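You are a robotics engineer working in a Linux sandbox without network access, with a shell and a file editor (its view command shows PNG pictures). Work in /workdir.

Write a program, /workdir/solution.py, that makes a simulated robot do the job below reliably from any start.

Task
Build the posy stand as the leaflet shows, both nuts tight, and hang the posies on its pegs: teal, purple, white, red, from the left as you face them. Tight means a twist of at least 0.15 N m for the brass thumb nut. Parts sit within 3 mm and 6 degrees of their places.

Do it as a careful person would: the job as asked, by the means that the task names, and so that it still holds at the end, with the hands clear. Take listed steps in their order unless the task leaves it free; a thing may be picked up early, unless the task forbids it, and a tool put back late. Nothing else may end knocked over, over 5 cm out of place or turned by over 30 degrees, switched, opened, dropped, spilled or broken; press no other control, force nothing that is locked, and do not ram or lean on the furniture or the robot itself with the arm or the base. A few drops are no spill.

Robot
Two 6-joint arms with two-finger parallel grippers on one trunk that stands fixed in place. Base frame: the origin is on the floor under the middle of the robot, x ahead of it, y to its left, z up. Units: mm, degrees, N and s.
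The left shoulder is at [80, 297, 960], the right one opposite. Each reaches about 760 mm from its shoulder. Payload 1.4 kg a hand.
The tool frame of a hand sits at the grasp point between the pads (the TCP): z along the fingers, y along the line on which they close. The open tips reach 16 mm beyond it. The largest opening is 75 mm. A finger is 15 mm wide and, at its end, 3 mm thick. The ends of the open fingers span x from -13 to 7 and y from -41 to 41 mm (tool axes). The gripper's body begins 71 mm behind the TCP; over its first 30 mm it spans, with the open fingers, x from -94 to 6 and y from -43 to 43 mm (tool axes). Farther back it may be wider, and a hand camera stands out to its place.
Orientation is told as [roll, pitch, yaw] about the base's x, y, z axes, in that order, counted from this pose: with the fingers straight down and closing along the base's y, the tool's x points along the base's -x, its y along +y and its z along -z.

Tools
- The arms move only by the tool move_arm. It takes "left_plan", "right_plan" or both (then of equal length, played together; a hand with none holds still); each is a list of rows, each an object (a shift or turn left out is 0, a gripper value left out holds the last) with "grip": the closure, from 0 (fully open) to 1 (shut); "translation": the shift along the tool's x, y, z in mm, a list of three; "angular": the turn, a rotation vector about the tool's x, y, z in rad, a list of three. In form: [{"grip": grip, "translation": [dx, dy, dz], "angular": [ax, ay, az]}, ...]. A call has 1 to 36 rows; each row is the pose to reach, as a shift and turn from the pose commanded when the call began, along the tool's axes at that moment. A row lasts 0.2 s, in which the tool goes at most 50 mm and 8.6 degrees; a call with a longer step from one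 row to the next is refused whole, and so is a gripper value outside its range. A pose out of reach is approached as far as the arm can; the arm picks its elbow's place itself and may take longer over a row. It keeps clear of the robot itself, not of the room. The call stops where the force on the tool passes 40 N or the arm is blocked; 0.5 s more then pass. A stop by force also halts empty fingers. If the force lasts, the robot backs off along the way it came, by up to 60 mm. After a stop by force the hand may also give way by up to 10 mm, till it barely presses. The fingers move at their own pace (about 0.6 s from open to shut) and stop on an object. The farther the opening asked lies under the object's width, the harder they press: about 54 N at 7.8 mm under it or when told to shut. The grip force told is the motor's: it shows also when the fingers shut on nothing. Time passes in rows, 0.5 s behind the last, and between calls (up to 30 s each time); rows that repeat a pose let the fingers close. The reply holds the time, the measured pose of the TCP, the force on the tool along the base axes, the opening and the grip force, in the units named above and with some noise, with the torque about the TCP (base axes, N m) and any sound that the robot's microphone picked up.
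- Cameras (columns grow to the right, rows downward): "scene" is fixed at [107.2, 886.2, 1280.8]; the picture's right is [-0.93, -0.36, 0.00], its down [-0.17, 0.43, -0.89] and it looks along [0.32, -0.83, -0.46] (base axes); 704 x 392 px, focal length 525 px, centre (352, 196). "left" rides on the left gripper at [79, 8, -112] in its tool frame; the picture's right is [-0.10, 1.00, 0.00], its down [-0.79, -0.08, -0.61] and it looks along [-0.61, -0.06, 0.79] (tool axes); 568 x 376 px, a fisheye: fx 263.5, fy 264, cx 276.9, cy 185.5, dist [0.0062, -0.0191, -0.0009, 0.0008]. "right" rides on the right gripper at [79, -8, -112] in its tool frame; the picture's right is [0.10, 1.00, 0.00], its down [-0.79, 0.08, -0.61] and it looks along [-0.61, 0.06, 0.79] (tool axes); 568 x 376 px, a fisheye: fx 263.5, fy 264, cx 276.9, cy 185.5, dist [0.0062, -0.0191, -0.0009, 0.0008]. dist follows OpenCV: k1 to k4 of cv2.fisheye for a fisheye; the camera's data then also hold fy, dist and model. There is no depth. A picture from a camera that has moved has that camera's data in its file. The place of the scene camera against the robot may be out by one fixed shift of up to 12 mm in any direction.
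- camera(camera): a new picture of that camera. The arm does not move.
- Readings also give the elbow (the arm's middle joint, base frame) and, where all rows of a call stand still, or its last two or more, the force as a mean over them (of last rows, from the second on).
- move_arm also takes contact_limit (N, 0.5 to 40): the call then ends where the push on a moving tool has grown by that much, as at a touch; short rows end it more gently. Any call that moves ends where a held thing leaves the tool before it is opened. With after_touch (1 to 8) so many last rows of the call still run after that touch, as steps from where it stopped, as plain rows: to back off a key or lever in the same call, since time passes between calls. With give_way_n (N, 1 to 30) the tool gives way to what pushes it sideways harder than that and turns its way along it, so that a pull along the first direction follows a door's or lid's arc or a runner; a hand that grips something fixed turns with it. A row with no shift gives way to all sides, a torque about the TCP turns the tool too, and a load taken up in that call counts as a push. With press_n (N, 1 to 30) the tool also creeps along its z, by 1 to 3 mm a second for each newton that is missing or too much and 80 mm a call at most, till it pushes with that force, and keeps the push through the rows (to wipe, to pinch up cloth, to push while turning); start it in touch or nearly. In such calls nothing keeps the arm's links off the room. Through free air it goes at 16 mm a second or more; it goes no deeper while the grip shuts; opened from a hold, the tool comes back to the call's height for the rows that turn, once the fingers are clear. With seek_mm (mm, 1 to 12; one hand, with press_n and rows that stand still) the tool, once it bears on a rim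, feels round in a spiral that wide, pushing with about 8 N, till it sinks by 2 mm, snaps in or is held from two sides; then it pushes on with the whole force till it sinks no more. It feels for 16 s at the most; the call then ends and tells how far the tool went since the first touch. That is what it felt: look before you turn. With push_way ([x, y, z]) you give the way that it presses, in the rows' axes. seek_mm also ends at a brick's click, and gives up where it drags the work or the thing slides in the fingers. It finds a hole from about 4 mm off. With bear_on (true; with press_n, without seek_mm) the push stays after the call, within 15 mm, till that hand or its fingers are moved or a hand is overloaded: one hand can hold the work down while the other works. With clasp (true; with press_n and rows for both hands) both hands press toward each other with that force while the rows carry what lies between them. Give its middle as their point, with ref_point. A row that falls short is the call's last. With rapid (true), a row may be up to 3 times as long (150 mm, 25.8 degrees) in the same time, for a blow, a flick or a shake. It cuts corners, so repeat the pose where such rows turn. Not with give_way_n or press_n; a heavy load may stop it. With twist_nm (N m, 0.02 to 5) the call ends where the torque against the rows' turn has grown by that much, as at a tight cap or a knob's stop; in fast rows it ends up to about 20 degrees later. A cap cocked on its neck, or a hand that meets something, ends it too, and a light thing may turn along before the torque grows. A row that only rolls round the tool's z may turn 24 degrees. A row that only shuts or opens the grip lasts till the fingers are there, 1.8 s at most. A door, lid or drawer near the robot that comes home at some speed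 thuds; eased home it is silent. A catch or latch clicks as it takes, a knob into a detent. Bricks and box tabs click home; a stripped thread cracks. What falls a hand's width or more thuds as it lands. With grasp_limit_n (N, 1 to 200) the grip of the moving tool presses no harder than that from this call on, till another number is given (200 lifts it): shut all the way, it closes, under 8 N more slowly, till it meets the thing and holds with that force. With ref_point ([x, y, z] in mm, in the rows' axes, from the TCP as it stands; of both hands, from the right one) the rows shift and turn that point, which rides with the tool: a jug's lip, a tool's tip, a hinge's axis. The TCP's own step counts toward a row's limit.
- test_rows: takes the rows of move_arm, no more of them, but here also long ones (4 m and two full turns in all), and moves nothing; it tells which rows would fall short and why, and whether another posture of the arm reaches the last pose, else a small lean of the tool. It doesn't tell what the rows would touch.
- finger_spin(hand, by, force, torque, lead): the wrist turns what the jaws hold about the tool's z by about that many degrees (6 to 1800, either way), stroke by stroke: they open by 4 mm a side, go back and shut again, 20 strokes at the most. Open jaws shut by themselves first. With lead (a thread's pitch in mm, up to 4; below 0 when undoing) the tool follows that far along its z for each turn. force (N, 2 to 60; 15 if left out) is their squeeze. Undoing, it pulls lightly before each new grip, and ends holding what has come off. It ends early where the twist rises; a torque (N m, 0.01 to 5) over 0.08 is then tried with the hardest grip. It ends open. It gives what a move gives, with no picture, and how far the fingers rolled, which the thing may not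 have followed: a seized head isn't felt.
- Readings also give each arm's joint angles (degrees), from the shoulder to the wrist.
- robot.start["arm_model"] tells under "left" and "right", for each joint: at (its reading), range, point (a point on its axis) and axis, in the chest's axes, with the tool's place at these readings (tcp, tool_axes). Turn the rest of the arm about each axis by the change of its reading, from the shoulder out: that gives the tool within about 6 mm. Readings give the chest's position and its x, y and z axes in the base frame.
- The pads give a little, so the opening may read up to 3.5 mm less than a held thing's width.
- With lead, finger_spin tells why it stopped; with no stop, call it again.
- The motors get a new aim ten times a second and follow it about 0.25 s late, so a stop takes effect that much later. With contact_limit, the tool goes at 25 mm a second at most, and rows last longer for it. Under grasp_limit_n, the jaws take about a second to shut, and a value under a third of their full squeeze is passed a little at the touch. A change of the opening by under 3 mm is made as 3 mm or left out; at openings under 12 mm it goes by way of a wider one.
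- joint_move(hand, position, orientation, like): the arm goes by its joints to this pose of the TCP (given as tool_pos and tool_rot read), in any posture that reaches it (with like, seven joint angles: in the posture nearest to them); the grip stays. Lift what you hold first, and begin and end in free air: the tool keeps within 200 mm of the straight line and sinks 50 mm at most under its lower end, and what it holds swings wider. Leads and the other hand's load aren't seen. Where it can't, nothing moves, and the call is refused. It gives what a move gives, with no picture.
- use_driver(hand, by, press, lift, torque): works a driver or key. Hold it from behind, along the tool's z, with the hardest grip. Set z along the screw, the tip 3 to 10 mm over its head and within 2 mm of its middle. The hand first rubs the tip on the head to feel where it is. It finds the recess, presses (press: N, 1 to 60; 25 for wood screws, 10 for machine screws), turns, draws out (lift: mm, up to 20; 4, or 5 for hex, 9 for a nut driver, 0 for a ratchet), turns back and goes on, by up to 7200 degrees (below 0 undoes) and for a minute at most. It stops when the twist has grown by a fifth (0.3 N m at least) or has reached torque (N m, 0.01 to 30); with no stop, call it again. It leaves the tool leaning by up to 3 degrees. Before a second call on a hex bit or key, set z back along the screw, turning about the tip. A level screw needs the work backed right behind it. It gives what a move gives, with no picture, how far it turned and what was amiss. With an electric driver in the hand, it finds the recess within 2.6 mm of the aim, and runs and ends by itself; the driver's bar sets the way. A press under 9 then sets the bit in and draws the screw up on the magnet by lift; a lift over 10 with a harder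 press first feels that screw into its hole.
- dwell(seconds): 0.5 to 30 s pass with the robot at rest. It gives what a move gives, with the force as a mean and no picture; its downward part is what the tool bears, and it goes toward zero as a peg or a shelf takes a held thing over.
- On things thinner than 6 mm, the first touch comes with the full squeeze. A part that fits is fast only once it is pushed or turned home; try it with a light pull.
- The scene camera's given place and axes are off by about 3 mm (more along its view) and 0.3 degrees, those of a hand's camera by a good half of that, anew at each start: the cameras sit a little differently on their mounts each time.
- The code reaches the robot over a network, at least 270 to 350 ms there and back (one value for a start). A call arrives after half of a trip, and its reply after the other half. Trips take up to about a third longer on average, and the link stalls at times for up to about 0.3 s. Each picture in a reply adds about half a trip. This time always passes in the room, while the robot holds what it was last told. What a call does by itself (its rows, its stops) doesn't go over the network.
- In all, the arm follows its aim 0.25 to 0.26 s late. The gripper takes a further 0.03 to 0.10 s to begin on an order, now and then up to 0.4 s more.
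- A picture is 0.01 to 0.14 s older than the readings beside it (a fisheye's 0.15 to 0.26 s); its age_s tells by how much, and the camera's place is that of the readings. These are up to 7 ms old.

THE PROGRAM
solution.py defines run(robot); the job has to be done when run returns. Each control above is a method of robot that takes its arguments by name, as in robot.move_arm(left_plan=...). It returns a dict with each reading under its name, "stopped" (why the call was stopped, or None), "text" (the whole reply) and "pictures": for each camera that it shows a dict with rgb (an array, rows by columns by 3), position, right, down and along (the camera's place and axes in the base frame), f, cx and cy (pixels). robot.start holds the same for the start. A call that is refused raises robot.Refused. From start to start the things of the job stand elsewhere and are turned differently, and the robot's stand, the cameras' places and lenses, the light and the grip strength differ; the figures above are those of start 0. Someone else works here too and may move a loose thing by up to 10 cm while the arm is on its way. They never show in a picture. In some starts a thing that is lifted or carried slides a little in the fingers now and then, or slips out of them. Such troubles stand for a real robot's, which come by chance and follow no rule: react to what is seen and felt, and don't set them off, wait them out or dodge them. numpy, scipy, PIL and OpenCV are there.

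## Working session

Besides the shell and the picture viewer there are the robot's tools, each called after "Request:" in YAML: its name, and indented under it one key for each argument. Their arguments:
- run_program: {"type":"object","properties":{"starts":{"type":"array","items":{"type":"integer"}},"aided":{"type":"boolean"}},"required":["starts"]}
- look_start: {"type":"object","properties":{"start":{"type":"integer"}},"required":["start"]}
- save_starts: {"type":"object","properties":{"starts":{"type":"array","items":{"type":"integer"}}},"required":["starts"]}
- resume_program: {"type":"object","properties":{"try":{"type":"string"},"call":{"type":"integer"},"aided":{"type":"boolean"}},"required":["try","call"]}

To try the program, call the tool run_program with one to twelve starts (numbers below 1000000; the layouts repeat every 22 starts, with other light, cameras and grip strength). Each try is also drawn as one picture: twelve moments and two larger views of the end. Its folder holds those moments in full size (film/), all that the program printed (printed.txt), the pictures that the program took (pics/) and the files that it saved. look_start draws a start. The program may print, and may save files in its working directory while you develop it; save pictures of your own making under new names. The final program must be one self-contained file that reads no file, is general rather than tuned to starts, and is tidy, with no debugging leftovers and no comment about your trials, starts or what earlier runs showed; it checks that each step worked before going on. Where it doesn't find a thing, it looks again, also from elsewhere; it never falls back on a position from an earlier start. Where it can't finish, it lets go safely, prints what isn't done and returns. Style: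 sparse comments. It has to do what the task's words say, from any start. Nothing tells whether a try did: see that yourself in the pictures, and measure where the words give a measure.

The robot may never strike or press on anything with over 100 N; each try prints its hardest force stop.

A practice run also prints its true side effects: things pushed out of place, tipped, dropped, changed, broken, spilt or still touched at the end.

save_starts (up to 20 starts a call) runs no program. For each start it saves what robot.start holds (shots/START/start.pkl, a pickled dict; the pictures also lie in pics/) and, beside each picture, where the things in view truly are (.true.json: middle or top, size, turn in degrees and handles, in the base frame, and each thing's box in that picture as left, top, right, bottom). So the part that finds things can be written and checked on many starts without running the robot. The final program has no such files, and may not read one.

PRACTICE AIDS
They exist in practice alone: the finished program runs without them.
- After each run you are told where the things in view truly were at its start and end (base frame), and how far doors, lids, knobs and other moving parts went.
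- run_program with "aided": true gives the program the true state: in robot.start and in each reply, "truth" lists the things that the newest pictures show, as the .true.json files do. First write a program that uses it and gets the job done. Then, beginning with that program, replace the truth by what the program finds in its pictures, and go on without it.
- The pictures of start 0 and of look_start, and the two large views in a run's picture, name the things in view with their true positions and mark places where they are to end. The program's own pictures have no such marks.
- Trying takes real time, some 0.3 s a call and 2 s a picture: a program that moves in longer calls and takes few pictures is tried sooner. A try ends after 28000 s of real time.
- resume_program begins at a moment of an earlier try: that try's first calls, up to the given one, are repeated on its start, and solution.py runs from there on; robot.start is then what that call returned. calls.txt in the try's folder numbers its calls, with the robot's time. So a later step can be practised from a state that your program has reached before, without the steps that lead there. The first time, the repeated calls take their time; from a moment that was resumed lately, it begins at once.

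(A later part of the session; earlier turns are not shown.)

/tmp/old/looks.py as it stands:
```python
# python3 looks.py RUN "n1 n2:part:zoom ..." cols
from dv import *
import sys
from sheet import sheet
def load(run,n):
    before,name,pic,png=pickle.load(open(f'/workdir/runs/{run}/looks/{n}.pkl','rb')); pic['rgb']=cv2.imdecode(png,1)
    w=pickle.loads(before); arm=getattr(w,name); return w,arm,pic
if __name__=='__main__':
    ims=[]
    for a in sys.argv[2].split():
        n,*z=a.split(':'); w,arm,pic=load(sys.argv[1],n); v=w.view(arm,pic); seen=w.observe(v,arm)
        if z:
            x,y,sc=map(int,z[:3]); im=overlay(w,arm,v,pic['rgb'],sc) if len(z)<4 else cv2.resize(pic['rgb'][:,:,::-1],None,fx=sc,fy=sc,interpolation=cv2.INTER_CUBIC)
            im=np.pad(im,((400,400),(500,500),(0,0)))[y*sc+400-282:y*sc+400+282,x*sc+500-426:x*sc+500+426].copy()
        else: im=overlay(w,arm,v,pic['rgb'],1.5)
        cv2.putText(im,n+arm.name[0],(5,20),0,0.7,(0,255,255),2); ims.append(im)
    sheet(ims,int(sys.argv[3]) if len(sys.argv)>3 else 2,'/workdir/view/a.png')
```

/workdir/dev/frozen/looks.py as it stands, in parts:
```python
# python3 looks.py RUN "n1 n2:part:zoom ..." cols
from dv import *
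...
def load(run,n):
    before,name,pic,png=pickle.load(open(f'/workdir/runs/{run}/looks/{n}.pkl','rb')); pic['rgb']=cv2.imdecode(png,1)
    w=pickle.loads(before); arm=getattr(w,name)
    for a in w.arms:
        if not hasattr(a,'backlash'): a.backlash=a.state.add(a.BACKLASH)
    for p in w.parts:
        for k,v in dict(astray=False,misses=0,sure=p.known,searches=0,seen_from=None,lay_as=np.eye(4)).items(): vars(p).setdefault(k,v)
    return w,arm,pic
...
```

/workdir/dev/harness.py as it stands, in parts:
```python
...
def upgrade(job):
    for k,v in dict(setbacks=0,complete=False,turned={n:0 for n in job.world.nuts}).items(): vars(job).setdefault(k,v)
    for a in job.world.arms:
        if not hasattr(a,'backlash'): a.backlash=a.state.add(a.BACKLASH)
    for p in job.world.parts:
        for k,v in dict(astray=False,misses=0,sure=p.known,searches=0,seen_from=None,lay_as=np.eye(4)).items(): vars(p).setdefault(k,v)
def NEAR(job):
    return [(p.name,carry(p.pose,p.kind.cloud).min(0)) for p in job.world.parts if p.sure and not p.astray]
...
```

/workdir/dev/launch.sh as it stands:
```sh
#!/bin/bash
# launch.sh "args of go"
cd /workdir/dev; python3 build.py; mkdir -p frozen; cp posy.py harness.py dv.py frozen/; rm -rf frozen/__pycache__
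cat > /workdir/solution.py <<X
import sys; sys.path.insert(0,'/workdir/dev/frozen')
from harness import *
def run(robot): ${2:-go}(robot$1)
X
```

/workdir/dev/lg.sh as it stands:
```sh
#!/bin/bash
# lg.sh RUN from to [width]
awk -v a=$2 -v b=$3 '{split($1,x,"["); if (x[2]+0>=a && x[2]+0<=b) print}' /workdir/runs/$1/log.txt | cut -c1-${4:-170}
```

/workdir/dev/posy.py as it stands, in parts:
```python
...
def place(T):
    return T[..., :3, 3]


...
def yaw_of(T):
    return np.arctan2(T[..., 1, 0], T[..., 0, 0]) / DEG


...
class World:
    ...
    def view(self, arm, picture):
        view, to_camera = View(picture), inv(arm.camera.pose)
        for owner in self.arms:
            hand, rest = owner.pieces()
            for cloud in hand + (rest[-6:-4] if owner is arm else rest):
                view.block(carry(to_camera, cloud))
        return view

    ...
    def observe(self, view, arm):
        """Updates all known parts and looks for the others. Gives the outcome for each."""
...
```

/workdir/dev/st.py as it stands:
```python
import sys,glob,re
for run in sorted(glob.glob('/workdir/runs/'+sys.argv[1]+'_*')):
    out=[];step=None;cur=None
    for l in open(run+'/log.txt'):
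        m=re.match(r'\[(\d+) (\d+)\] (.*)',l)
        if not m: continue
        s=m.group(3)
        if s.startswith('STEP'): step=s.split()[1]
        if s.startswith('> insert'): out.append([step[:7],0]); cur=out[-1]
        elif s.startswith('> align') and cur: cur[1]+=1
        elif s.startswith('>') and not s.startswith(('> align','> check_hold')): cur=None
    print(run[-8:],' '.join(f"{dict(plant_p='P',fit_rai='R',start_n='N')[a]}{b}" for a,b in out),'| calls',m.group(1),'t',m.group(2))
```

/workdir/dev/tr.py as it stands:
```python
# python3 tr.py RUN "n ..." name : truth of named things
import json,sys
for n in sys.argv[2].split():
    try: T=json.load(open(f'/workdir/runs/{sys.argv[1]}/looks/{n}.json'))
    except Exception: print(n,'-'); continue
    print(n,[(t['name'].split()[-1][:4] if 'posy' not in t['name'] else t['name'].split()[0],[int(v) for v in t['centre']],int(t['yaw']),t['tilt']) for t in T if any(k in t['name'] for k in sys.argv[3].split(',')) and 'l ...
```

```bash
cd /workdir/dev; export OMP_NUM_THREADS=1 OPENBLAS_NUM_THREADS=1
python3 - <<'E'
for f in ('looks.py','harness.py'):
    s=open(f).read()
    a="lay_as=np.eye(4)).items(): vars(p).setdefault(k,v)\n"
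    s=s.replace(a,a+"        p.odds=np.pad(p.odds,(0,len(p.PLACES)-len(p.odds)),constant_values=0.01)\n"); open(f,'w').write(s)
E
python3 - <<'E'
from looks import *
import time
for n in "852 860 863 866 869 874 879 883 888 892 896 901 906 911 916 920 925 935".split():
    w,arm,pic=load('045_start269',n); v=w.view(arm,pic); t=time.time(); seen=w.observe(v,arm)
    print(n,w.base.known,w.base.sure,place(w.base.pose).round(),round(yaw_of(w.base.pose)),{p.name:s for p,s in seen.items() if s is not None},round(time.time()-t,1))
E
```

```text
852 True True [445.  32. 740.] -99 {'base': True, 'post': True} 2.1
860 False False [463. -12. 740.] -87 {} 5.4
863 False False [463. -12. 740.] -87 {} 7.5
866 False False [463. -12. 740.] -87 {} 6.4
869 True True [447.  33. 740.] -99 {'base': True, 'post': True} 4.2
874 False False [463. -12. 740.] -87 {} 7.2
879 False False [463. -12. 740.] -87 {} 7.9
883 False False [463. -12. 740.] -87 {} 5.6
888 False False [463. -12. 740.] -87 {} 10.1
892 True True [444.  35. 740.] -99 {'base': True, 'post': True} 3.9
896 True True [447.  36. 740.] -99 {'base': True, 'post': True, 'purple': True} 6.6
901 False False [463. -12. 740.] -87 {} 8.7
906 True True [443.  37. 740.] -99 {'base': True, 'rail': True, 'post': True, 'teal': True, 'purple': True} 5.3
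911 False False [463. -12. 740.] -87 {} 6.6
916 False False [463. -12. 740.] -87 {} 6.6
920 False False [463. -12. 740.] -87 {} 5.6
925 False False [463. -12. 740.] -87 {} 5.6
935 True False [443.  33. 740.] -99 {} 5.1
```

```bash
cd /workdir/dev; ./launch.sh; sleep 420; cat t10.out | cut -c1-260
```

```text
1 918s cpu 82 Lpost Lpost Lpost Rdrag31 Lrail Rnut Rturn136 Lnut Lnut Lturn152 Rteal Lteal Rpurple Rwhite Rred Lred []
0 1034s cpu 95 Lpost Lpost Lpost Lpost Lrail Ldrag31 Lrail Rnut Rturn136 Lnut Lturn152 Rteal Lteal Rpurple Lwhite Lwhite Rred Lred [('pick teal', 'left', -0.9)]
2 1067s cpu 113 Lpost Rpost Lpost Lpost Rrail Rdrag19 Ldrag13 Rrail Rnut Rturn136 Lnut Lturn152 Rteal Rteal Rpurple Rwhite Rred Lred []
3 1005s cpu 111 Lpost Lpost Lpost Lrail Ldrag31 Lrail Rnut Rturn136 Lnut Lturn152 Rteal Lteal Rpurple Rwhite Rred Lred [('pick teal', 'left', -0.2)]
5 813s cpu 53 Lpost Lpost Lpost Rrail Rnut Rturn136 Lnut Lturn144 Rteal Rteal Rpurple Rwhite Rwhite Rred Rred []
4 986s cpu 83 Lpost Lpost Lpost Lpost Lrail Rdrag31 Lrail Rnut Rturn136 Lnut Lturn152 Rteal Lteal Rpurple Rwhite Rred Lred [('pick teal', 'left', -0.9)]
7 1034s cpu 66 Lpost Lpost Lpost Lpost Lrail Ldrag16 Rdrag9 Rdrag8 Lrail Rnut Rturn112 Lnut Lturn160 Rteal Lteal Rpurple Rwhite Rwhite Rred Rred []
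6 1054s cpu 102 Lpost Lpost Lpost Lpost Lrail Ldrag31 Lrail Rnut Rturn136 Lnut Lturn152 Rteal Rteal Rpurple Lwhite Lwhite Rred Lred [('pick teal', 'right', -0.9)]
8 1197s cpu 93 Lpost Lpost Lpost Lpost Lrail Lrail Rdrag14 Rdrag8 Ldrag8 Rdrag4 Lrail Rnut Rturn128 Lnut Lturn160 Rteal Lteal Rpurple Rwhite Rred Lred [('pick teal', 'left', -0.9), ('pick purple', 'right', -0.9)]
9 944s cpu 79 Lpost Lpost Lpost Ldrag31 Lrail Rnut Rturn136 Lnut Lturn152 Rteal Lteal Rpurple Lwhite Lwhite Rred Lred [('pick teal', 'left', -0.9)]
```

Request:
run_program:
  starts: [262,263,264,265,267,268,270,271,272,273,274,275]
  aided: true

```text
start 262: the program ran to its end; ended at 2136 s after 708 calls; force stops 0; side effects: none; picture: runs/051_start262/film.png
truly, at the start (base frame, mm): stand base middle [558.0, 1.0, 753.0], turned -94.0 degrees; square post middle [536.0, 207.0, 751.0], turned -83.0 degrees; square post middle [441.0, 315.0, 751.0], turned -116.0 degrees; peg rail middle [385.0, -1.0, 751.0], turned -79.0 degrees; teal posy middle [449.0, -300.0, 751.0], turned -81.0 degrees; purple posy middle [238.0, -306.0, 751.0], turned -102.0 degrees; white posy middle [280.0, -215.0, 751.0], turned -86.0 degrees; red posy middle [464.0, -212.0, 751.0], turned -92.0 degrees; brass thumb nut middle [285.0, -20.0, 747.0], turned 148.0 degrees; brass thumb nut middle [246.0, -117.0, 747.0], turned 9.0 degrees
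truly, at the end (base frame, mm): stand base middle [447.0, 57.0, 753.0], turned -92.0 degrees; square post middle [451.0, 192.0, 861.0], turned -94.0 degrees; square post middle [443.0, -78.0, 861.0], turned -94.0 degrees; peg rail middle [430.0, 58.0, 952.0], turned -92.0 degrees; teal posy middle [423.0, 148.0, 894.0], turned -92.0 degrees; purple posy middle [426.0, 88.0, 893.0], turned -92.0 degrees; white posy middle [420.0, 28.0, 893.0], turned -92.0 degrees; red posy middle [423.0, -32.0, 892.0], turned -92.0 degrees; brass thumb nut middle [451.0, 192.0, 970.0], turned 153.0 degrees; brass thumb nut middle [443.0, -77.0, 970.0], turned -70.0 degrees; drilled board middle [550.0, 505.0, 749.0], turned -90.0 degrees
[673 2026]    red known [ 387. -206.  755.] yaw -43 tilt 1 | true ([423.0, -231.0, 751.0], -133.0, 90)
[676 2032]    red sure [ 389. -206.  752.] yaw -43 tilt 2 | true ([423.0, -231.0, 751.0], -133.0, 90)
[706 2125] DONE
[708 2136] END cpu 162

start 263: the program ran to its end; ended at 2269 s after 761 calls; force stops 0; side effects: none; picture: runs/051_start263/film.png
truly, at the start (base frame, mm): stand base middle [591.0, 84.0, 753.0], turned -55.0 degrees; square post middle [588.0, 310.0, 751.0], turned -92.0 degrees; square post middle [460.0, 379.0, 751.0], turned -104.0 degrees; peg rail middle [387.0, 172.0, 751.0], turned -94.0 degrees; teal posy middle [573.0, -204.0, 751.0], turned -101.0 degrees; purple posy middle [369.0, -205.0, 751.0], turned -73.0 degrees; white posy middle [309.0, -53.0, 751.0], turned -71.0 degrees; red posy middle [504.0, -120.0, 751.0], turned -90.0 degrees; brass thumb nut middle [241.0, 195.0, 747.0], turned 68.0 degrees; brass thumb nut middle [277.0, 77.0, 747.0], turned -71.0 degrees
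truly, at the end (base frame, mm): stand base middle [448.0, 75.0, 753.0], turned -78.0 degrees; square post middle [420.0, 206.0, 861.0], turned -170.0 degrees; square post middle [476.0, -57.0, 861.0], turned -170.0 degrees; peg rail middle [431.0, 71.0, 952.0], turned -78.0 degrees; teal posy middle [409.0, 158.0, 892.0], turned -73.0 degrees; purple posy middle [428.0, 101.0, 891.0], turned -78.0 degrees; white posy middle [435.0, 41.0, 892.0], turned -78.0 degrees; red posy middle [454.0, -16.0, 891.0], turned -78.0 degrees; brass thumb nut middle [420.0, 206.0, 970.0], turned 130.0 degrees; brass thumb nut middle [476.0, -57.0, 970.0], turned 171.0 degrees; red berry cluster middle [522.0, 567.0, 766.0], turned 169.0 degrees; cream rose middle [522.0, 643.0, 766.0], turned 132.0 degrees; teal succulent middle [600.0, 567.0, 765.0], turned -117.0 degrees
[566 1714]    teal known [293. 158. 743.] yaw 75 tilt 5 | true ([300.0, 200.0, 751.0], -15.0, 90)
[569 1720]    teal sure [291. 158. 752.] yaw 74 tilt 1 | true ([300.0, 200.0, 751.0], -15.0, 90)
[596 1795] SETBACK in confirm : the purple isn't where it was
Setback: the purple isn't where it was
[604 1825]    purple sure [ 263. -186.  751.] yaw 16 tilt 1 | true ([308.0, -171.0, 751.0], -72.0, 90)
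[622 1865]    purple known [ 291. -198.  761.] yaw -11 tilt 5 | true ([339.0, -199.0, 751.0], -102.0, 90)
[625 1872]    purple sure [ 292. -195.  750.] yaw -12 tilt 1 | true ([339.0, -199.0, 751.0], -102.0, 90)
[675 2024]    white known [289. -74. 750.] yaw -54 tilt 1 | true ([318.0, -105.0, 751.0], -144.0, 90)
[678 2033]    white sure [289. -75. 752.] yaw -54 tilt 1 | true ([318.0, -105.0, 751.0], -144.0, 90)
[722 2157]    red known [ 285. -159.  753.] yaw -24 tilt 5 | true ([327.0, -172.0, 751.0], -115.0, 90)
[725 2163]    red sure [ 284. -158.  752.] yaw -25 tilt 1 | true ([327.0, -172.0, 751.0], -115.0, 90)
[759 2255] DONE
[761 2269] END cpu 146

start 264: the program ran to its end; ended at 2524 s after 834 calls; force stops 0; side effects: none; picture: runs/051_start264/film.png
truly, at the start (base frame, mm): stand base middle [591.0, 94.0, 753.0], turned -112.0 degrees; square post middle [564.0, 312.0, 751.0], turned -92.0 degrees; square post middle [567.0, 411.0, 751.0], turned -85.0 degrees; peg rail middle [374.0, 285.0, 751.0], turned 84.0 degrees; teal posy middle [512.0, -221.0, 751.0], turned -103.0 degrees; purple posy middle [355.0, -191.0, 751.0], turned -90.0 degrees; white posy middle [301.0, -83.0, 751.0], turned -87.0 degrees; red posy middle [593.0, -115.0, 751.0], turned -93.0 degrees; brass thumb nut middle [248.0, 217.0, 747.0], turned 11.0 degrees; brass thumb nut middle [333.0, 9.0, 747.0], turned -55.0 degrees
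truly, at the end (base frame, mm): stand base middle [447.0, 45.0, 753.0], turned -90.0 degrees; square post middle [447.0, -89.0, 860.0], turned -92.0 degrees; square post middle [446.0, 180.0, 861.0], turned -92.0 degrees; peg rail middle [429.0, 46.0, 952.0], turned -90.0 degrees; teal posy middle [420.0, 136.0, 894.0], turned -90.0 degrees; purple posy middle [419.0, 76.0, 894.0], turned -90.0 degrees; white posy middle [423.0, 16.0, 893.0], turned -89.0 degrees; red posy middle [421.0, -44.0, 893.0], turned -89.0 degrees; brass thumb nut middle [446.0, 180.0, 970.0], turned 65.0 degrees; brass thumb nut middle [447.0, -89.0, 970.0], turned -73.0 degrees; red berry cluster middle [522.0, 567.0, 766.0], turned 169.0 degrees; teal succulent middle [600.0, 567.0, 765.0], turned -117.0 degrees
[620 1846]    teal known [324.  -2. 743.] yaw 118 tilt 6 | true ([308.0, 29.0, 751.0], 26.0, 90)
[623 1853]    teal sure [322.  -4. 751.] yaw 117 tilt 0 | true ([308.0, 29.0, 751.0], 26.0, 90)
[662 1983] SETBACK in hang : the purple slipped out
Setback: the purple slipped out
[671 2013]    purple known [ 360. -177.  753.] yaw 0 tilt 1 | true ([402.0, -182.0, 751.0], -92.0, 90)
[674 2019]    purple sure [ 358. -177.  752.] yaw -0 tilt 0 | true ([402.0, -182.0, 751.0], -92.0, 90)
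[728 2189]    white known [275. -60. 765.] yaw -54 tilt 6 | true ([303.0, -97.0, 751.0], -147.0, 90)
[731 2195]    white sure [277. -59. 751.] yaw -56 tilt 1 | true ([303.0, -97.0, 751.0], -147.0, 90)
[741 2224] SETBACK in hang : the white slipped out
Setback: the white slipped out
[749 2250]    white known [248. -92. 758.] yaw -64 tilt 4 | true ([269.0, -132.0, 751.0], -157.0, 90)
[752 2257]    white sure [249. -91. 754.] yaw -65 tilt 2 | true ([269.0, -132.0, 751.0], -157.0, 90)
[802 2429]    red known [318. 231. 741.] yaw 46 tilt 10 | true ([354.0, 257.0, 751.0], -47.0, 90)
[805 2436]    red sure [317. 231. 746.] yaw 45 tilt 4 | true ([354.0, 257.0, 751.0], -47.0, 90)
[833 2516] DONE
[834 2524] END cpu 185

start 265: the program ran to its end; ended at 2360 s after 781 calls; force stops 0; side effects: none; picture: runs/051_start265/film.png
truly, at the start (base frame, mm): stand base middle [490.0, -48.0, 753.0], turned -78.0 degrees; square post middle [444.0, 153.0, 751.0], turned -86.0 degrees; square post middle [541.0, 263.0, 751.0], turned -70.0 degrees; peg rail middle [315.0, -35.0, 751.0], turned -88.0 degrees; teal posy middle [469.0, -340.0, 751.0], turned -86.0 degrees; purple posy middle [292.0, -374.0, 751.0], turned -100.0 degrees; white posy middle [288.0, -268.0, 751.0], turned -86.0 degrees; red posy middle [508.0, -263.0, 751.0], turned -83.0 degrees; brass thumb nut middle [252.0, -126.0, 747.0], turned -176.0 degrees; brass thumb nut middle [184.0, -80.0, 747.0], turned -174.0 degrees
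truly, at the end (base frame, mm): stand base middle [434.0, 42.0, 753.0], turned -87.0 degrees; square post middle [440.0, -93.0, 860.0], turned -179.0 degrees; square post middle [427.0, 177.0, 860.0], turned -180.0 degrees; peg rail middle [416.0, 42.0, 952.0], turned -87.0 degrees; teal posy middle [408.0, 132.0, 892.0], turned -87.0 degrees; purple posy middle [406.0, 72.0, 893.0], turned -89.0 degrees; white posy middle [408.0, 12.0, 894.0], turned -87.0 degrees; red posy middle [415.0, -48.0, 893.0], turned -84.0 degrees; brass thumb nut middle [440.0, -93.0, 970.0], turned 103.0 degrees; red berry cluster middle [472.0, 417.0, 766.0], turned 169.0 degrees; cream rose middle [472.0, 493.0, 766.0], turned 132.0 degrees; teal succulent middle [550.0, 417.0, 765.0], turned -117.0 degrees; cream rose middle [550.0, 493.0, 766.0], turned -154.0 degrees; drilled board middle [550.0, 455.0, 749.0], turned -90.0 degrees; pine cone middle [628.0, 493.0, 770.0], turned -80.0 degrees
[628 1877]    teal known [ 280. -116.  766.] yaw -34 tilt 6 | true ([311.0, -138.0, 751.0], -128.0, 90)
[631 1883]    teal sure [ 284. -113.  755.] yaw -35 tilt 3 | true ([311.0, -138.0, 751.0], -128.0, 90)
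[736 2230]    red known [241. 147. 746.] yaw 71 tilt 7 | true ([249.0, 184.0, 751.0], -19.0, 90)
[739 2239]    red sure [240. 147. 753.] yaw 71 tilt 1 | true ([249.0, 184.0, 751.0], -19.0, 90)
[780 2354] DONE
[781 2360] END cpu 157

start 267: the program ran to its end; ended at 2286 s after 736 calls; force stops 0; side effects: none; picture: runs/051_start267/film.png
truly, at the start (base frame, mm): stand base middle [579.0, 31.0, 753.0], turned -91.0 degrees; square post middle [650.0, 271.0, 751.0], turned -91.0 degrees; square post middle [498.0, 315.0, 751.0], turned -91.0 degrees; peg rail middle [477.0, 76.0, 751.0], turned -91.0 degrees; teal posy middle [544.0, -246.0, 751.0], turned -95.0 degrees; purple posy middle [375.0, -269.0, 751.0], turned -95.0 degrees; white posy middle [344.0, -112.0, 751.0], turned -94.0 degrees; red posy middle [554.0, -170.0, 751.0], turned -90.0 degrees; brass thumb nut middle [372.0, -39.0, 747.0], turned -100.0 degrees; brass thumb nut middle [315.0, -22.0, 747.0], turned 75.0 degrees
truly, at the end (base frame, mm): stand base middle [450.0, 66.0, 753.0], turned -91.0 degrees; square post middle [453.0, 200.0, 860.0], turned -94.0 degrees; square post middle [447.0, -69.0, 861.0], turned -94.0 degrees; peg rail middle [432.0, 67.0, 952.0], turned -91.0 degrees; teal posy middle [430.0, 157.0, 893.0], turned -90.0 degrees; purple posy middle [426.0, 97.0, 893.0], turned -93.0 degrees; white posy middle [425.0, 37.0, 893.0], turned -91.0 degrees; red posy middle [424.0, -23.0, 893.0], turned -86.0 degrees; brass thumb nut middle [447.0, -69.0, 970.0], turned -107.0 degrees; brass thumb nut middle [453.0, 200.0, 970.0], turned 100.0 degrees; red berry cluster middle [572.0, 517.0, 766.0], turned 169.0 degrees; cream rose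 middle [572.0, 593.0, 766.0], turned 132.0 degrees
[148 468]    white known [308. 152. 756.] yaw 101 tilt 4 | true ([304.0, 192.0, 751.0], 12.0, 90)
[151 474]    white sure [309. 152. 753.] yaw 101 tilt 0 | true ([304.0, 192.0, 751.0], 12.0, 90)
[599 1847]    teal known [ 313. -167.  760.] yaw -24 tilt 3 | true ([362.0, -185.0, 751.0], -113.0, 90)
[602 1853]    teal sure [ 314. -168.  752.] yaw -23 tilt 0 | true ([362.0, -185.0, 751.0], -113.0, 90)
[702 2178]    red known [324. 103. 743.] yaw 88 tilt 4 | true ([326.0, 143.0, 751.0], -3.0, 90)
[705 2187]    red sure [319. 103. 751.] yaw 86 tilt 1 | true ([326.0, 143.0, 751.0], -3.0, 90)
[735 2279] DONE
[736 2286] END cpu 169

start 268: the program ran to its end; ended at 2153 s after 740 calls; force stops 0; side effects: none; picture: runs/051_start268/film.png
truly, at the start (base frame, mm): stand base middle [557.0, -4.0, 753.0], turned -80.0 degrees; square post middle [498.0, 206.0, 751.0], turned -94.0 degrees; square post middle [545.0, 306.0, 751.0], turned -97.0 degrees; peg rail middle [407.0, 8.0, 751.0], turned -88.0 degrees; teal posy middle [504.0, -319.0, 751.0], turned -97.0 degrees; purple posy middle [300.0, -302.0, 751.0], turned -90.0 degrees; white posy middle [284.0, -224.0, 751.0], turned -86.0 degrees; red posy middle [559.0, -227.0, 751.0], turned -76.0 degrees; brass thumb nut middle [312.0, -12.0, 747.0], turned -15.0 degrees; brass thumb nut middle [242.0, -68.0, 747.0], turned -104.0 degrees
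truly, at the end (base frame, mm): stand base middle [436.0, 75.0, 753.0], turned -79.0 degrees; square post middle [461.0, -57.0, 860.0], turned -81.0 degrees; square post middle [410.0, 208.0, 860.0], turned -172.0 degrees; peg rail middle [419.0, 73.0, 952.0], turned -79.0 degrees; teal posy middle [392.0, 159.0, 893.0], turned -78.0 degrees; purple posy middle [402.0, 100.0, 894.0], turned -80.0 degrees; white posy middle [414.0, 41.0, 894.0], turned -79.0 degrees; red posy middle [425.0, -18.0, 894.0], turned -80.0 degrees; brass thumb nut middle [410.0, 208.0, 970.0], turned -30.0 degrees; brass thumb nut middle [461.0, -57.0, 970.0], turned 122.0 degrees; red berry cluster middle [522.0, 467.0, 766.0], turned 169.0 degrees; cream rose middle [522.0, 543.0, 766.0], turned 132.0 degrees; teal succulent middle [600.0, 467.0, 765.0], turned -117.0 degrees; cream rose middle [600.0, 543.0, 766.0], turned -154.0 degrees; drilled board middle [600.0, 505.0, 749.0], turned -90.0 degrees
[604 1755]    teal known [ 359. -135.  757.] yaw -37 tilt 3 | true ([395.0, -146.0, 751.0], -127.0, 90)
[607 1762]    teal sure [ 362. -134.  752.] yaw -38 tilt 1 | true ([395.0, -146.0, 751.0], -127.0, 90)
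[701 2031]    red known [ 522. -209.  753.] yaw -85 tilt 1 | true ([528.0, -234.0, 751.0], -174.0, 90)
[704 2037]    red sure [ 521. -211.  753.] yaw -85 tilt 1 | true ([528.0, -234.0, 751.0], -174.0, 90)
[739 2143] DONE
[740 2152] END cpu 144

start 270: the program ran to its end; ended at 2659 s after 853 calls; force stops 0; side effects: none; picture: runs/051_start270/film.png
truly, at the start (base frame, mm): stand base middle [614.0, 98.0, 753.0], turned -98.0 degrees; square post middle [558.0, 304.0, 751.0], turned -87.0 degrees; square post middle [560.0, 367.0, 751.0], turned -98.0 degrees; peg rail middle [464.0, 97.0, 751.0], turned -91.0 degrees; teal posy middle [540.0, -235.0, 751.0], turned -87.0 degrees; purple posy middle [374.0, -197.0, 751.0], turned -82.0 degrees; white posy middle [380.0, -117.0, 751.0], turned -86.0 degrees; red posy middle [663.0, -139.0, 751.0], turned -63.0 degrees; brass thumb nut middle [350.0, 94.0, 747.0], turned 57.0 degrees; brass thumb nut middle [327.0, 181.0, 747.0], turned 91.0 degrees
truly, at the end (base frame, mm): stand base middle [452.0, 90.0, 753.0], turned -86.0 degrees; square post middle [463.0, -45.0, 861.0], turned -88.0 degrees; square post middle [442.0, 224.0, 861.0], turned -88.0 degrees; peg rail middle [434.0, 88.0, 952.0], turned -85.0 degrees; teal posy middle [416.0, 177.0, 894.0], turned -85.0 degrees; purple posy middle [424.0, 117.0, 893.0], turned -94.0 degrees; white posy middle [428.0, 58.0, 893.0], turned -86.0 degrees; red posy middle [438.0, -2.0, 892.0], turned -81.0 degrees; brass thumb nut middle [462.0, -44.0, 970.0], turned 23.0 degrees; brass thumb nut middle [442.0, 223.0, 970.0], turned 81.0 degrees; red berry cluster middle [572.0, 567.0, 766.0], turned 169.0 degrees
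[589 1833]    teal known [ 513. -136.  752.] yaw -85 tilt 2 | true ([530.0, -172.0, 751.0], -176.0, 90)
[592 1842]    teal sure [ 514. -136.  751.] yaw -86 tilt 0 | true ([530.0, -172.0, 751.0], -176.0, 90)
[666 2081]    white known [ 359. -147.  761.] yaw -41 tilt 3 | true ([408.0, -169.0, 751.0], -133.0, 90)
[672 2095]    white sure [ 363. -145.  753.] yaw -43 tilt 1 | true ([408.0, -169.0, 751.0], -133.0, 90)
[707 2207] SETBACK in pick : the red slipped out
Setback: the red slipped out
[726 2264]    red known [ 627. -179.  743.] yaw 25 tilt 3 | true ([668.0, -139.0, 751.0], -65.0, 90)
[742 2306]    red known [ 619. -169.  753.] yaw 26 tilt 1 | true ([668.0, -139.0, 751.0], -65.0, 90)
[789 2450]    red known [ 626. -175.  744.] yaw 25 tilt 3 | true ([668.0, -139.0, 751.0], -65.0, 90)
[793 2466]    red sure [ 618. -166.  752.] yaw 25 tilt 1 | true ([668.0, -139.0, 751.0], -65.0, 90)
[817 2547]    red known [327. 217. 750.] yaw 60 tilt 3 | true ([356.0, 257.0, 751.0], -30.0, 90)
[820 2555]    red sure [327. 218. 750.] yaw 60 tilt 1 | true ([356.0, 257.0, 751.0], -30.0, 90)
[852 2652] DONE
[853 2659] END cpu 183

start 271: the program ran to its end; ended at 2186 s after 703 calls; force stops 0; side effects: none; picture: runs/051_start271/film.png
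truly, at the start (base frame, mm): stand base middle [648.0, 120.0, 753.0], turned 86.0 degrees; square post middle [512.0, 378.0, 751.0], turned -90.0 degrees; square post middle [686.0, 329.0, 751.0], turned -88.0 degrees; peg rail middle [405.0, 157.0, 751.0], turned -97.0 degrees; teal posy middle [493.0, -159.0, 751.0], turned -81.0 degrees; purple posy middle [301.0, -177.0, 751.0], turned -99.0 degrees; white posy middle [312.0, -58.0, 751.0], turned -103.0 degrees; red posy middle [499.0, -74.0, 751.0], turned -82.0 degrees; brass thumb nut middle [302.0, 16.0, 747.0], turned -65.0 degrees; brass thumb nut middle [237.0, 95.0, 747.0], turned 22.0 degrees
truly, at the end (base frame, mm): stand base middle [424.0, 127.0, 753.0], turned -66.0 degrees; square post middle [370.0, 250.0, 861.0], turned 111.0 degrees; square post middle [479.0, 3.0, 861.0], turned 112.0 degrees; peg rail middle [409.0, 120.0, 952.0], turned -66.0 degrees; teal posy middle [374.0, 203.0, 891.0], turned -62.0 degrees; purple posy middle [394.0, 146.0, 892.0], turned -59.0 degrees; white posy middle [412.0, 88.0, 894.0], turned -64.0 degrees; red posy middle [441.0, 36.0, 893.0], turned -66.0 degrees; brass thumb nut middle [479.0, 4.0, 970.0], turned -41.0 degrees; brass thumb nut middle [370.0, 250.0, 970.0], turned 74.0 degrees; red berry cluster middle [522.0, 617.0, 766.0], turned 169.0 degrees
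[561 1786]    teal known [274. 214. 730.] yaw 107 tilt 11 | true ([263.0, 253.0, 751.0], 13.0, 90)
[564 1792]    teal sure [268. 209. 752.] yaw 103 tilt 4 | true ([263.0, 253.0, 751.0], 13.0, 90)
[667 2084]    red known [381. -86. 754.] yaw -38 tilt 3 | true ([421.0, -107.0, 751.0], -129.0, 90)
[673 2097]    red sure [383. -86. 752.] yaw -38 tilt 1 | true ([421.0, -107.0, 751.0], -129.0, 90)
[702 2180] DONE
[703 2186] END cpu 139

start 272: the program ran to its end; ended at 2463 s after 820 calls; force stops 0; side effects: none; picture: runs/051_start272/film.png
truly, at the start (base frame, mm): stand base middle [523.0, 57.0, 753.0], turned 91.0 degrees; square post middle [488.0, 256.0, 751.0], turned -88.0 degrees; square post middle [586.0, 349.0, 751.0], turned -65.0 degrees; peg rail middle [422.0, 34.0, 751.0], turned 91.0 degrees; teal posy middle [527.0, -263.0, 751.0], turned -110.0 degrees; purple posy middle [338.0, -256.0, 751.0], turned -82.0 degrees; white posy middle [304.0, -157.0, 751.0], turned -94.0 degrees; red posy middle [461.0, -170.0, 751.0], turned -84.0 degrees; brass thumb nut middle [303.0, 38.0, 747.0], turned 42.0 degrees; brass thumb nut middle [327.0, -30.0, 747.0], turned 37.0 degrees
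truly, at the end (base frame, mm): stand base middle [438.0, 120.0, 753.0], turned -87.0 degrees; square post middle [430.0, 254.0, 860.0], turned 91.0 degrees; square post middle [446.0, -15.0, 861.0], turned 91.0 degrees; peg rail middle [421.0, 120.0, 952.0], turned -87.0 degrees; teal posy middle [405.0, 209.0, 894.0], turned -85.0 degrees; purple posy middle [410.0, 149.0, 894.0], turned -87.0 degrees; white posy middle [412.0, 89.0, 894.0], turned -85.0 degrees; red posy middle [422.0, 29.0, 893.0], turned -84.0 degrees; brass thumb nut middle [430.0, 254.0, 970.0], turned -35.0 degrees; brass thumb nut middle [446.0, -15.0, 970.0], turned 4.0 degrees; red berry cluster middle [522.0, 517.0, 766.0], turned 169.0 degrees; cream rose middle [522.0, 593.0, 766.0], turned 132.0 degrees; teal succulent middle [600.0, 517.0, 765.0], turned -117.0 degrees; drilled board middle [600.0, 555.0, 749.0], turned -90.0 degrees
[663 2024]    teal known [266. -69. 753.] yaw 101 tilt 2 | true ([262.0, -25.0, 751.0], 12.0, 90)
[666 2031]    teal sure [266. -69. 754.] yaw 101 tilt 1 | true ([262.0, -25.0, 751.0], 12.0, 90)
[763 2303]    red known [ 365. -165.  757.] yaw -40 tilt 2 | true ([404.0, -189.0, 751.0], -129.0, 90)
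[766 2309]    red sure [ 365. -167.  751.] yaw -39 tilt 1 | true ([404.0, -189.0, 751.0], -129.0, 90)
[775 2332] SETBACK in pick : the red slipped out
Setback: the red slipped out
[783 2356]    red known [ 361. -172.  757.] yaw -41 tilt 3 | true ([402.0, -194.0, 751.0], -131.0, 90)
[789 2369]    red sure [ 364. -171.  751.] yaw -42 tilt 1 | true ([402.0, -194.0, 751.0], -131.0, 90)
[819 2456] DONE
[820 2463] END cpu 167

start 273: the program ran to its end; ended at 2275 s after 749 calls; force stops 0; side effects: none; picture: runs/051_start273/film.png
truly, at the start (base frame, mm): stand base middle [515.0, 105.0, 753.0], turned -98.0 degrees; square post middle [513.0, 319.0, 751.0], turned -85.0 degrees; square post middle [432.0, 405.0, 751.0], turned -80.0 degrees; peg rail middle [327.0, 142.0, 751.0], turned -80.0 degrees; teal posy middle [461.0, -209.0, 751.0], turned -97.0 degrees; purple posy middle [247.0, -214.0, 751.0], turned -102.0 degrees; white posy middle [293.0, -116.0, 751.0], turned -89.0 degrees; red posy middle [458.0, -113.0, 751.0], turned -88.0 degrees; brass thumb nut middle [230.0, 45.0, 747.0], turned 103.0 degrees; brass thumb nut middle [211.0, -45.0, 747.0], turned -104.0 degrees
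truly, at the end (base frame, mm): stand base middle [454.0, 87.0, 753.0], turned -90.0 degrees; square post middle [453.0, 222.0, 860.0], turned -92.0 degrees; square post middle [454.0, -48.0, 860.0], turned 178.0 degrees; peg rail middle [437.0, 87.0, 952.0], turned -90.0 degrees; teal posy middle [433.0, 177.0, 892.0], turned -87.0 degrees; purple posy middle [432.0, 117.0, 893.0], turned -87.0 degrees; white posy middle [432.0, 57.0, 893.0], turned -87.0 degrees; red posy middle [427.0, -3.0, 894.0], turned -90.0 degrees; brass thumb nut middle [453.0, 222.0, 970.0], turned -152.0 degrees; brass thumb nut middle [454.0, -48.0, 970.0], turned 82.0 degrees; red berry cluster middle [472.0, 567.0, 766.0], turned 169.0 degrees; cream rose middle [472.0, 643.0, 766.0], turned 132.0 degrees; teal succulent middle [550.0, 567.0, 765.0], turned -117.0 degrees; drilled board middle [550.0, 605.0, 749.0], turned -90.0 degrees; cream rose middle [550.0, 643.0, 766.0], turned -154.0 degrees
[583 1785]    teal known [340. -23. 753.] yaw 119 tilt 2 | true ([329.0, 20.0, 751.0], 30.0, 90)
[587 1802]    teal sure [341. -23. 750.] yaw 120 tilt 1 | true ([329.0, 20.0, 751.0], 30.0, 90)
[664 2033]    white known [265. -34. 765.] yaw -61 tilt 5 | true ([296.0, -63.0, 751.0], -151.0, 90)
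[668 2046]    white sure [266. -33. 754.] yaw -62 tilt 1 | true ([296.0, -63.0, 751.0], -151.0, 90)
[712 2161]    red known [ 258. -208.  761.] yaw -4 tilt 9 | true ([312.0, -201.0, 751.0], -95.0, 90)
[715 2167]    red sure [ 258. -207.  753.] yaw -4 tilt 2 | true ([312.0, -201.0, 751.0], -95.0, 90)
[748 2268] DONE
[749 2274] END cpu 163

start 274: the program ran to its end; ended at 2778 s after 872 calls; force stops 0; side effects: none; picture: runs/051_start274/film.png
truly, at the start (base frame, mm): stand base middle [660.0, 166.0, 753.0], turned 97.0 degrees; square post middle [576.0, 365.0, 751.0], turned -94.0 degrees; square post middle [578.0, 456.0, 751.0], turned -72.0 degrees; peg rail middle [509.0, 130.0, 751.0], turned -76.0 degrees; teal posy middle [552.0, -176.0, 751.0], turned -85.0 degrees; purple posy middle [350.0, -178.0, 751.0], turned -82.0 degrees; white posy middle [339.0, -66.0, 751.0], turned -122.0 degrees; red posy middle [530.0, -95.0, 751.0], turned -86.0 degrees; brass thumb nut middle [403.0, 142.0, 747.0], turned 149.0 degrees; brass thumb nut middle [400.0, 77.0, 747.0], turned -81.0 degrees
truly, at the end (base frame, mm): stand base middle [457.0, 124.0, 753.0], turned -73.0 degrees; square post middle [417.0, 252.0, 860.0], turned 105.0 degrees; square post middle [497.0, -5.0, 860.0], turned 105.0 degrees; peg rail middle [441.0, 118.0, 952.0], turned -72.0 degrees; teal posy middle [406.0, 201.0, 893.0], turned -65.0 degrees; purple posy middle [424.0, 144.0, 893.0], turned -70.0 degrees; white posy middle [441.0, 87.0, 894.0], turned -71.0 degrees; red posy middle [465.0, 31.0, 892.0], turned -73.0 degrees; brass thumb nut middle [417.0, 252.0, 970.0], turned 176.0 degrees; brass thumb nut middle [497.0, -5.0, 970.0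], turned 84.0 degrees; red berry cluster middle [572.0, 617.0, 766.0], turned 169.0 degrees
[163 499] SETBACK in pick : the nut slipped out
Setback: the nut slipped out
[174 541]    nut known [397.  82. 735.] yaw -0 tilt 6 | true ([398.0, 79.0, 747.0], -78.0, 0)
[177 548]    nut sure [392.  82. 747.] yaw -4 tilt 5 | true ([398.0, 79.0, 747.0], -78.0, 0)
[252 844] SETBACK in fit_rail : the rail slipped out
Setback: the rail slipped out
[256 862]    rail known [549. 329. 738.] yaw -82 tilt 179 | true ([520.0, 326.0, 751.0], -81.0, 0)
[260 879]    rail DROPPED [548. 329. 751.] yaw -82 tilt 0 | true ([520.0, 326.0, 751.0], -81.0, 0)
[266 899]    rail known [527. 332. 751.] yaw -81 tilt 0 | true ([520.0, 326.0, 751.0], -81.0, 0)
[272 917]    rail known [527. 331. 750.] yaw -81 tilt 0 | true ([520.0, 326.0, 751.0], -81.0, 0)
[278 941]    rail sure [527. 331. 751.] yaw -81 tilt 1 | true ([520.0, 326.0, 751.0], -81.0, 0)
[287 974] SETBACK in pick : the rail slipped out
Setback: the rail slipped out
[298 1016]    rail known [523. 332. 751.] yaw -81 tilt 1 | true ([516.0, 326.0, 751.0], -82.0, 0)
[301 1023]    rail sure [523. 332. 751.] yaw -81 tilt 0 | true ([516.0, 326.0, 751.0], -82.0, 0)
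[736 2359]    teal known [305. 208. 750.] yaw 75 tilt 1 | true ([324.0, 245.0, 751.0], -15.0, 90)
[740 2372]    teal sure [304. 207. 754.] yaw 74 tilt 2 | true ([324.0, 245.0, 751.0], -15.0, 90)
[825 2632] SETBACK in put_down : the red slipped out
Setback: the red slipped out
[837 2672]    red known [ 351. -130.  760.] yaw -18 tilt 3 | true ([401.0, -143.0, 751.0], -111.0, 90)
[840 2678]    red sure [ 353. -127.  750.] yaw -20 tilt 2 | true ([401.0, -143.0, 751.0], -111.0, 90)
[871 2772] DONE
[872 2777] END cpu 258

start 275: the program ran to its end; ended at 2315 s after 750 calls; force stops 0; side effects: none; picture: runs/051_start275/film.png
truly, at the start (base frame, mm): stand base middle [531.0, 146.0, 753.0], turned -85.0 degrees; square post middle [598.0, 364.0, 751.0], turned -84.0 degrees; square post middle [566.0, 452.0, 751.0], turned -74.0 degrees; peg rail middle [394.0, 133.0, 751.0], turned -102.0 degrees; teal posy middle [507.0, -148.0, 751.0], turned -79.0 degrees; purple posy middle [335.0, -146.0, 751.0], turned -93.0 degrees; white posy middle [338.0, -70.0, 751.0], turned -88.0 degrees; red posy middle [504.0, -70.0, 751.0], turned -90.0 degrees; brass thumb nut middle [296.0, 72.0, 747.0], turned 119.0 degrees; brass thumb nut middle [285.0, 21.0, 747.0], turned -109.0 degrees
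truly, at the end (base frame, mm): stand base middle [472.0, 135.0, 753.0], turned -86.0 degrees; square post middle [463.0, 270.0, 861.0], turned -89.0 degrees; square post middle [480.0, 1.0, 861.0], turned -178.0 degrees; peg rail middle [455.0, 135.0, 952.0], turned -86.0 degrees; teal posy middle [444.0, 224.0, 893.0], turned -87.0 degrees; purple posy middle [450.0, 164.0, 892.0], turned -87.0 degrees; white posy middle [455.0, 104.0, 892.0], turned -86.0 degrees; red posy middle [452.0, 44.0, 893.0], turned -86.0 degrees; brass thumb nut middle [463.0, 270.0, 970.0], turned -139.0 degrees; brass thumb nut middle [480.0, 1.0, 970.0], turned -109.0 degrees; red berry cluster middle [522.0, 617.0, 766.0], turned 169.0 degrees; cream rose middle [522.0, 693.0, 766.0], turned 132.0 degrees
[161 520] SETBACK in plant_post : out of the left arm's reach
Setback: out of the left arm's reach
[599 1880]    teal known [361.  21. 754.] yaw 141 tilt 1 | true ([344.0, 49.0, 751.0], 52.0, 90)
[603 1892]    teal sure [362.  19. 752.] yaw 141 tilt 0 | true ([344.0, 49.0, 751.0], 52.0, 90)
[670 2090]    white known [ 327. -101.  759.] yaw -34 tilt 7 | true ([378.0, -119.0, 751.0], -125.0, 90)
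[673 2097]    white sure [ 327. -101.  755.] yaw -34 tilt 1 | true ([378.0, -119.0, 751.0], -125.0, 90)
[717 2221]    red known [ 327. -131.  760.] yaw -10 tilt 8 | true ([380.0, -132.0, 751.0], -103.0, 90)
[720 2229]    red sure [ 324. -130.  753.] yaw -11 tilt 2 | true ([380.0, -132.0, 751.0], -103.0, 90)
[749 2310] DONE
[750 2315] END cpu 204
```

```bash
cd /workdir/dev; tail -12 t10.out | cut -c1-230; ./lg.sh 051_start275 140 175 150 | grep -v "look" | tail -32; python3 tr.py 051_start265 "$(ls /workdir/runs/051_start265/looks/*.json | xargs -n1 basename | sed 's/.json//' | sort -n | tail -3 | tr '\n' ' ')" nut; python3 st.py 051 | tail -30
```

```text
10 276s cpu 52 Lpost Lpost Lpost Lpost Lrail []
11 971s cpu 72 Lpost Lpost Lpost Lpost Lrail Ldrag31 Lrail Rnut Rturn120 Lnut Lturn152 Rteal Lteal Rpurple Rwhite Rwhite Rred Rred [('pick teal', 'left', -0.2)]
12 1020s cpu 89 Lpost Lpost Lpost Lpost Ldrag31 Lrail Rnut Rturn136 Rnut Lnut Lturn152 Rteal Rteal Rpurple Lwhite Rwhite Lred Lred []
13 1005s cpu 75 Lpost Lpost Lpost Lpost Lrail Ldrag31 Lrail Lnut Lturn120 Lnut Lturn152 Rteal Lteal Rpurple Lwhite Rwhite Rred Rred [('pick teal', 'left', -0.9)]
14 1151s cpu 102 Lpost Lpost Lpost Lpost Lrail Rdrag19 Ldrag10 Rdrag4 Lrail Rnut Rturn136 Lnut Lnut Lturn152 Rteal Lteal Rpurple Rwhite Rred Lred [('pick teal', 'left', -0.9)]
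15 1103s cpu 92 Lpost Lpost Lpost Lpost Lrail Ldrag15 Rdrag10 Rdrag8 Lrail Rnut Rturn136 Lnut Lturn152 Rteal Lteal Rpurple Rwhite Rred Lred [('pick teal', 'left', -0.9)]
16 979s cpu 64 Lpost Lpost Lpost Lpost Lrail Rdrag31 Lrail Rnut Rturn136 Lnut Lturn152 Rteal Lteal Rpurple Rwhite Rred Rred [('pick teal', 'left', -0.9)]
17 1118s cpu 62 Lpost Lpost Lpost Lpost Lrail Lnut Ldrag17 Rdrag15 Lrail Rnut Rturn128 Lnut Lturn152 Rteal Lteal Rpurple Lwhite Lwhite Rred Rred []
18 1034s cpu 60 Lpost Lpost Lpost Lpost Lrail Ldrag31 Lrail Rnut Rturn136 Lnut Lturn152 Rteal Lteal Rpurple Lwhite Lwhite Rred Lred [('pick teal', 'left', -0.9)]
19 999s cpu 74 Lpost Lpost Lpost Lpost Lrail Rdrag31 Lrail Rnut Rturn136 Lnut Lturn152 Rteal Lteal Rpurple Rwhite Rred Lred [('pick purple', 'right', -0.2)]
20 932s cpu 54 Lpost Lpost Lpost Lrail Ldrag31 Lrail Rnut Rturn136 Lnut Lturn152 Rteal Lteal Rpurple Rwhite Rred Lred [('pick teal', 'left', -0.2)]
21 1021s cpu 69 Lpost Lpost Lpost Lrail Rdrag31 Lrail Rnut Rturn136 Lnut Lturn152 Rteal Lteal Rpurple Lwhite Lwhite Rred Lred [('pick teal', 'left', -0.9)]
[151 502]   play left 22 [498.1 275.5 833.4   1.2 -75.7   3.2] lag [ 0.11 -0.22 -0.24 -0.63 -0.19 -0.04] F [1.2, -0.2, -3.6] T -0.03 w 21.3
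[154 510]   play left 28 [495.5 275.8 813.7   1.1 -73.9   3.2] lag [-0.07  0.28  0.52  1.67  0.01  0.24] F [0.7, -0.2, -0.1] T 0.0 w 21.3
[154 510] > check_hold left right
[156 510] > press_home left
[157 514]   play left 12 [497.  275.2 809.3   1.1 -75.5   3.4] lag [ 0.24  0.36 -0.16  0.38 -0.41  0.03] F [-1.6, -0.1, 3.6] T 0.0 w 21.3
[157 514] > check_hold left right
[160 519]   play left 10 [497.3 276.2 809.7   1.5 -75.4   3.3] lag [-0.02  0.14 -0.11 -1.26 -0.16 -0.04] F [-0.5, -0.5, 0.4] T 0.01 w 21.3
[161 520]   play left 2 [498.1 276.1 810.2   2.1 -75.5   2.8] lag [ 0.08  0.11  0.07 -1.28 -0.38 -0.18] F [-0.5, -0.7, 0.7] T 0.0 w 45.2
[161 520] SETBACK in plant_post : out of the left arm's reach
[161 520] > review
[161 520] > expect post post
[161 520] > inspect
[163 534]   play left 59 [ 270.3  388.9 1008.2   -0.    -9.7   19.8] lag [ 0.21 -0.16 -0.34  0.33  0.    0.  ] F [-0.1, 0.3, -1.3] T 0.01 w 45.2
[164 536]   play right 2 [556.1 163.2 857.3   1.9 -71.5  40.4] lag [ 0.04  0.4  -0.17 -0.12  0.03  0.02] F [-1.2, 0.1, 0.1] T -0.02 w 0.0
[165 539]   play right 14 [454.4  50.9 876.5  -9.1 -63.5  38.7] lag [ 0.12 -0.44  0.04  0.26 -0.26  0.07] F [0.7, 1.3, -0.5] T 0.01 w 0.0
[166 539] STEP bring_base
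[166 539] > bring_base
[166 539] > free_up rail
[166 539] > slides
[166 539] > grabs
[166 539] > free_up rail
[166 539] > pick left rail
[167 553]   play right 31 [ 270.5 -390.7 1008.7   -0.1  -10.   -20.1] lag [ 0.09 -0.14 -0.19  0.32  0.05 -0.03] F [-0.2, 0.0, -0.2] T 0.01 w 0.0
[168 555]   play left 2 [ 270.4  389.2 1008.7    0.1   -9.8   19.9] lag [ 0.21 -0.12 -0.27  0.32 -0.11  0.1 ] F [0.4, -0.4, -0.3] T 0.0 w 45.2
[169 563]   play left 36 [399.4 127.5 807.5  -0.5  15.   78.2] lag [-0.07  0.39 -0.28  0.21 -0.15 -0.  ] F [-0.3, -0.1, 0.4] T -0.04 w 45.2
[169 563] > confirm left rail
[171 565]   play left 2 [399.4 128.7 806.5  -0.5  14.9  78.2] lag [-0.07  0.39 -0.28  0.21 -0.15 -0.  ] F [-0.9, 0.6, 0.7] T 0.01 w 45.2
[172 568]   play left 12 [398.6 126.7 789.4   0.   14.9  78.1] lag [ 0.1  -0.04  0.17 -0.27 -0.18  0.  ] F [0.5, 0.0, -0.1] T -0.01 w 45.2
[173 572]   play left 14 [398.4 127.  761.1  -0.1  15.   78.1] lag [ 0.06  0.01 -0.05 -0.09 -0.11  0.05] F [-0.4, -0.4, 0.1] T -0.02 w 45.2
[174 573]   play left 2 [398.2 126.9 761.3   0.   15.   78.1] lag [ 0.08  0.01  0.03 -0.27 -0.11  0.05] F [-0.4, 0.3, -0.2] T -0.05 w 21.5
[175 576]   play left 10 [396.5 126.8 804.    0.5  15.   78.2] lag [ 0.13 -0.64 -0.19 -0.14 -0.58 -0.05] F [-2.4, 0.8, -1.1] T -0.02 w 21.5
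[175 576] > put_down left
773 [('nut', [440, -93, 970], 103, 0), ('nut', [427, 177, 970], 11, 0)]
776 [('nut', [440, -93, 970], 103, 0), ('nut', [427, 177, 970], 11, 0)]
780 [('nut', [440, -93, 970], 103, 0), ('nut', [427, 177, 970], 11, 0)]
start262 P1 P1 R1 R1 N1 N1 | calls 708 t 2136
start263 P1 P1 R1 R1 N1 N1 | calls 761 t 2269
start264 P1 P1 R5 R3 N1 N1 | calls 834 t 2524
start265 P1 P1 R5 R1 N1 N1 | calls 781 t 2360
start267 P1 P1 R5 R1 N1 N1 | calls 736 t 2286
start268 P1 P1 R5 R1 N1 N1 | calls 740 t 2152
start270 P1 P1 R1 R1 N1 N1 | calls 853 t 2659
start271 P1 P1 R1 R1 N1 N1 | calls 703 t 2186
start272 P1 P1 R1 R1 N1 N1 | calls 820 t 2463
start273 P2 P1 R1 R1 N1 N1 | calls 749 t 2274
start274 P1 P1 R1 R1 N1 N1 | calls 872 t 2777
start275 P1 P1 R2 R1 N1 N1 | calls 750 t 2315
```

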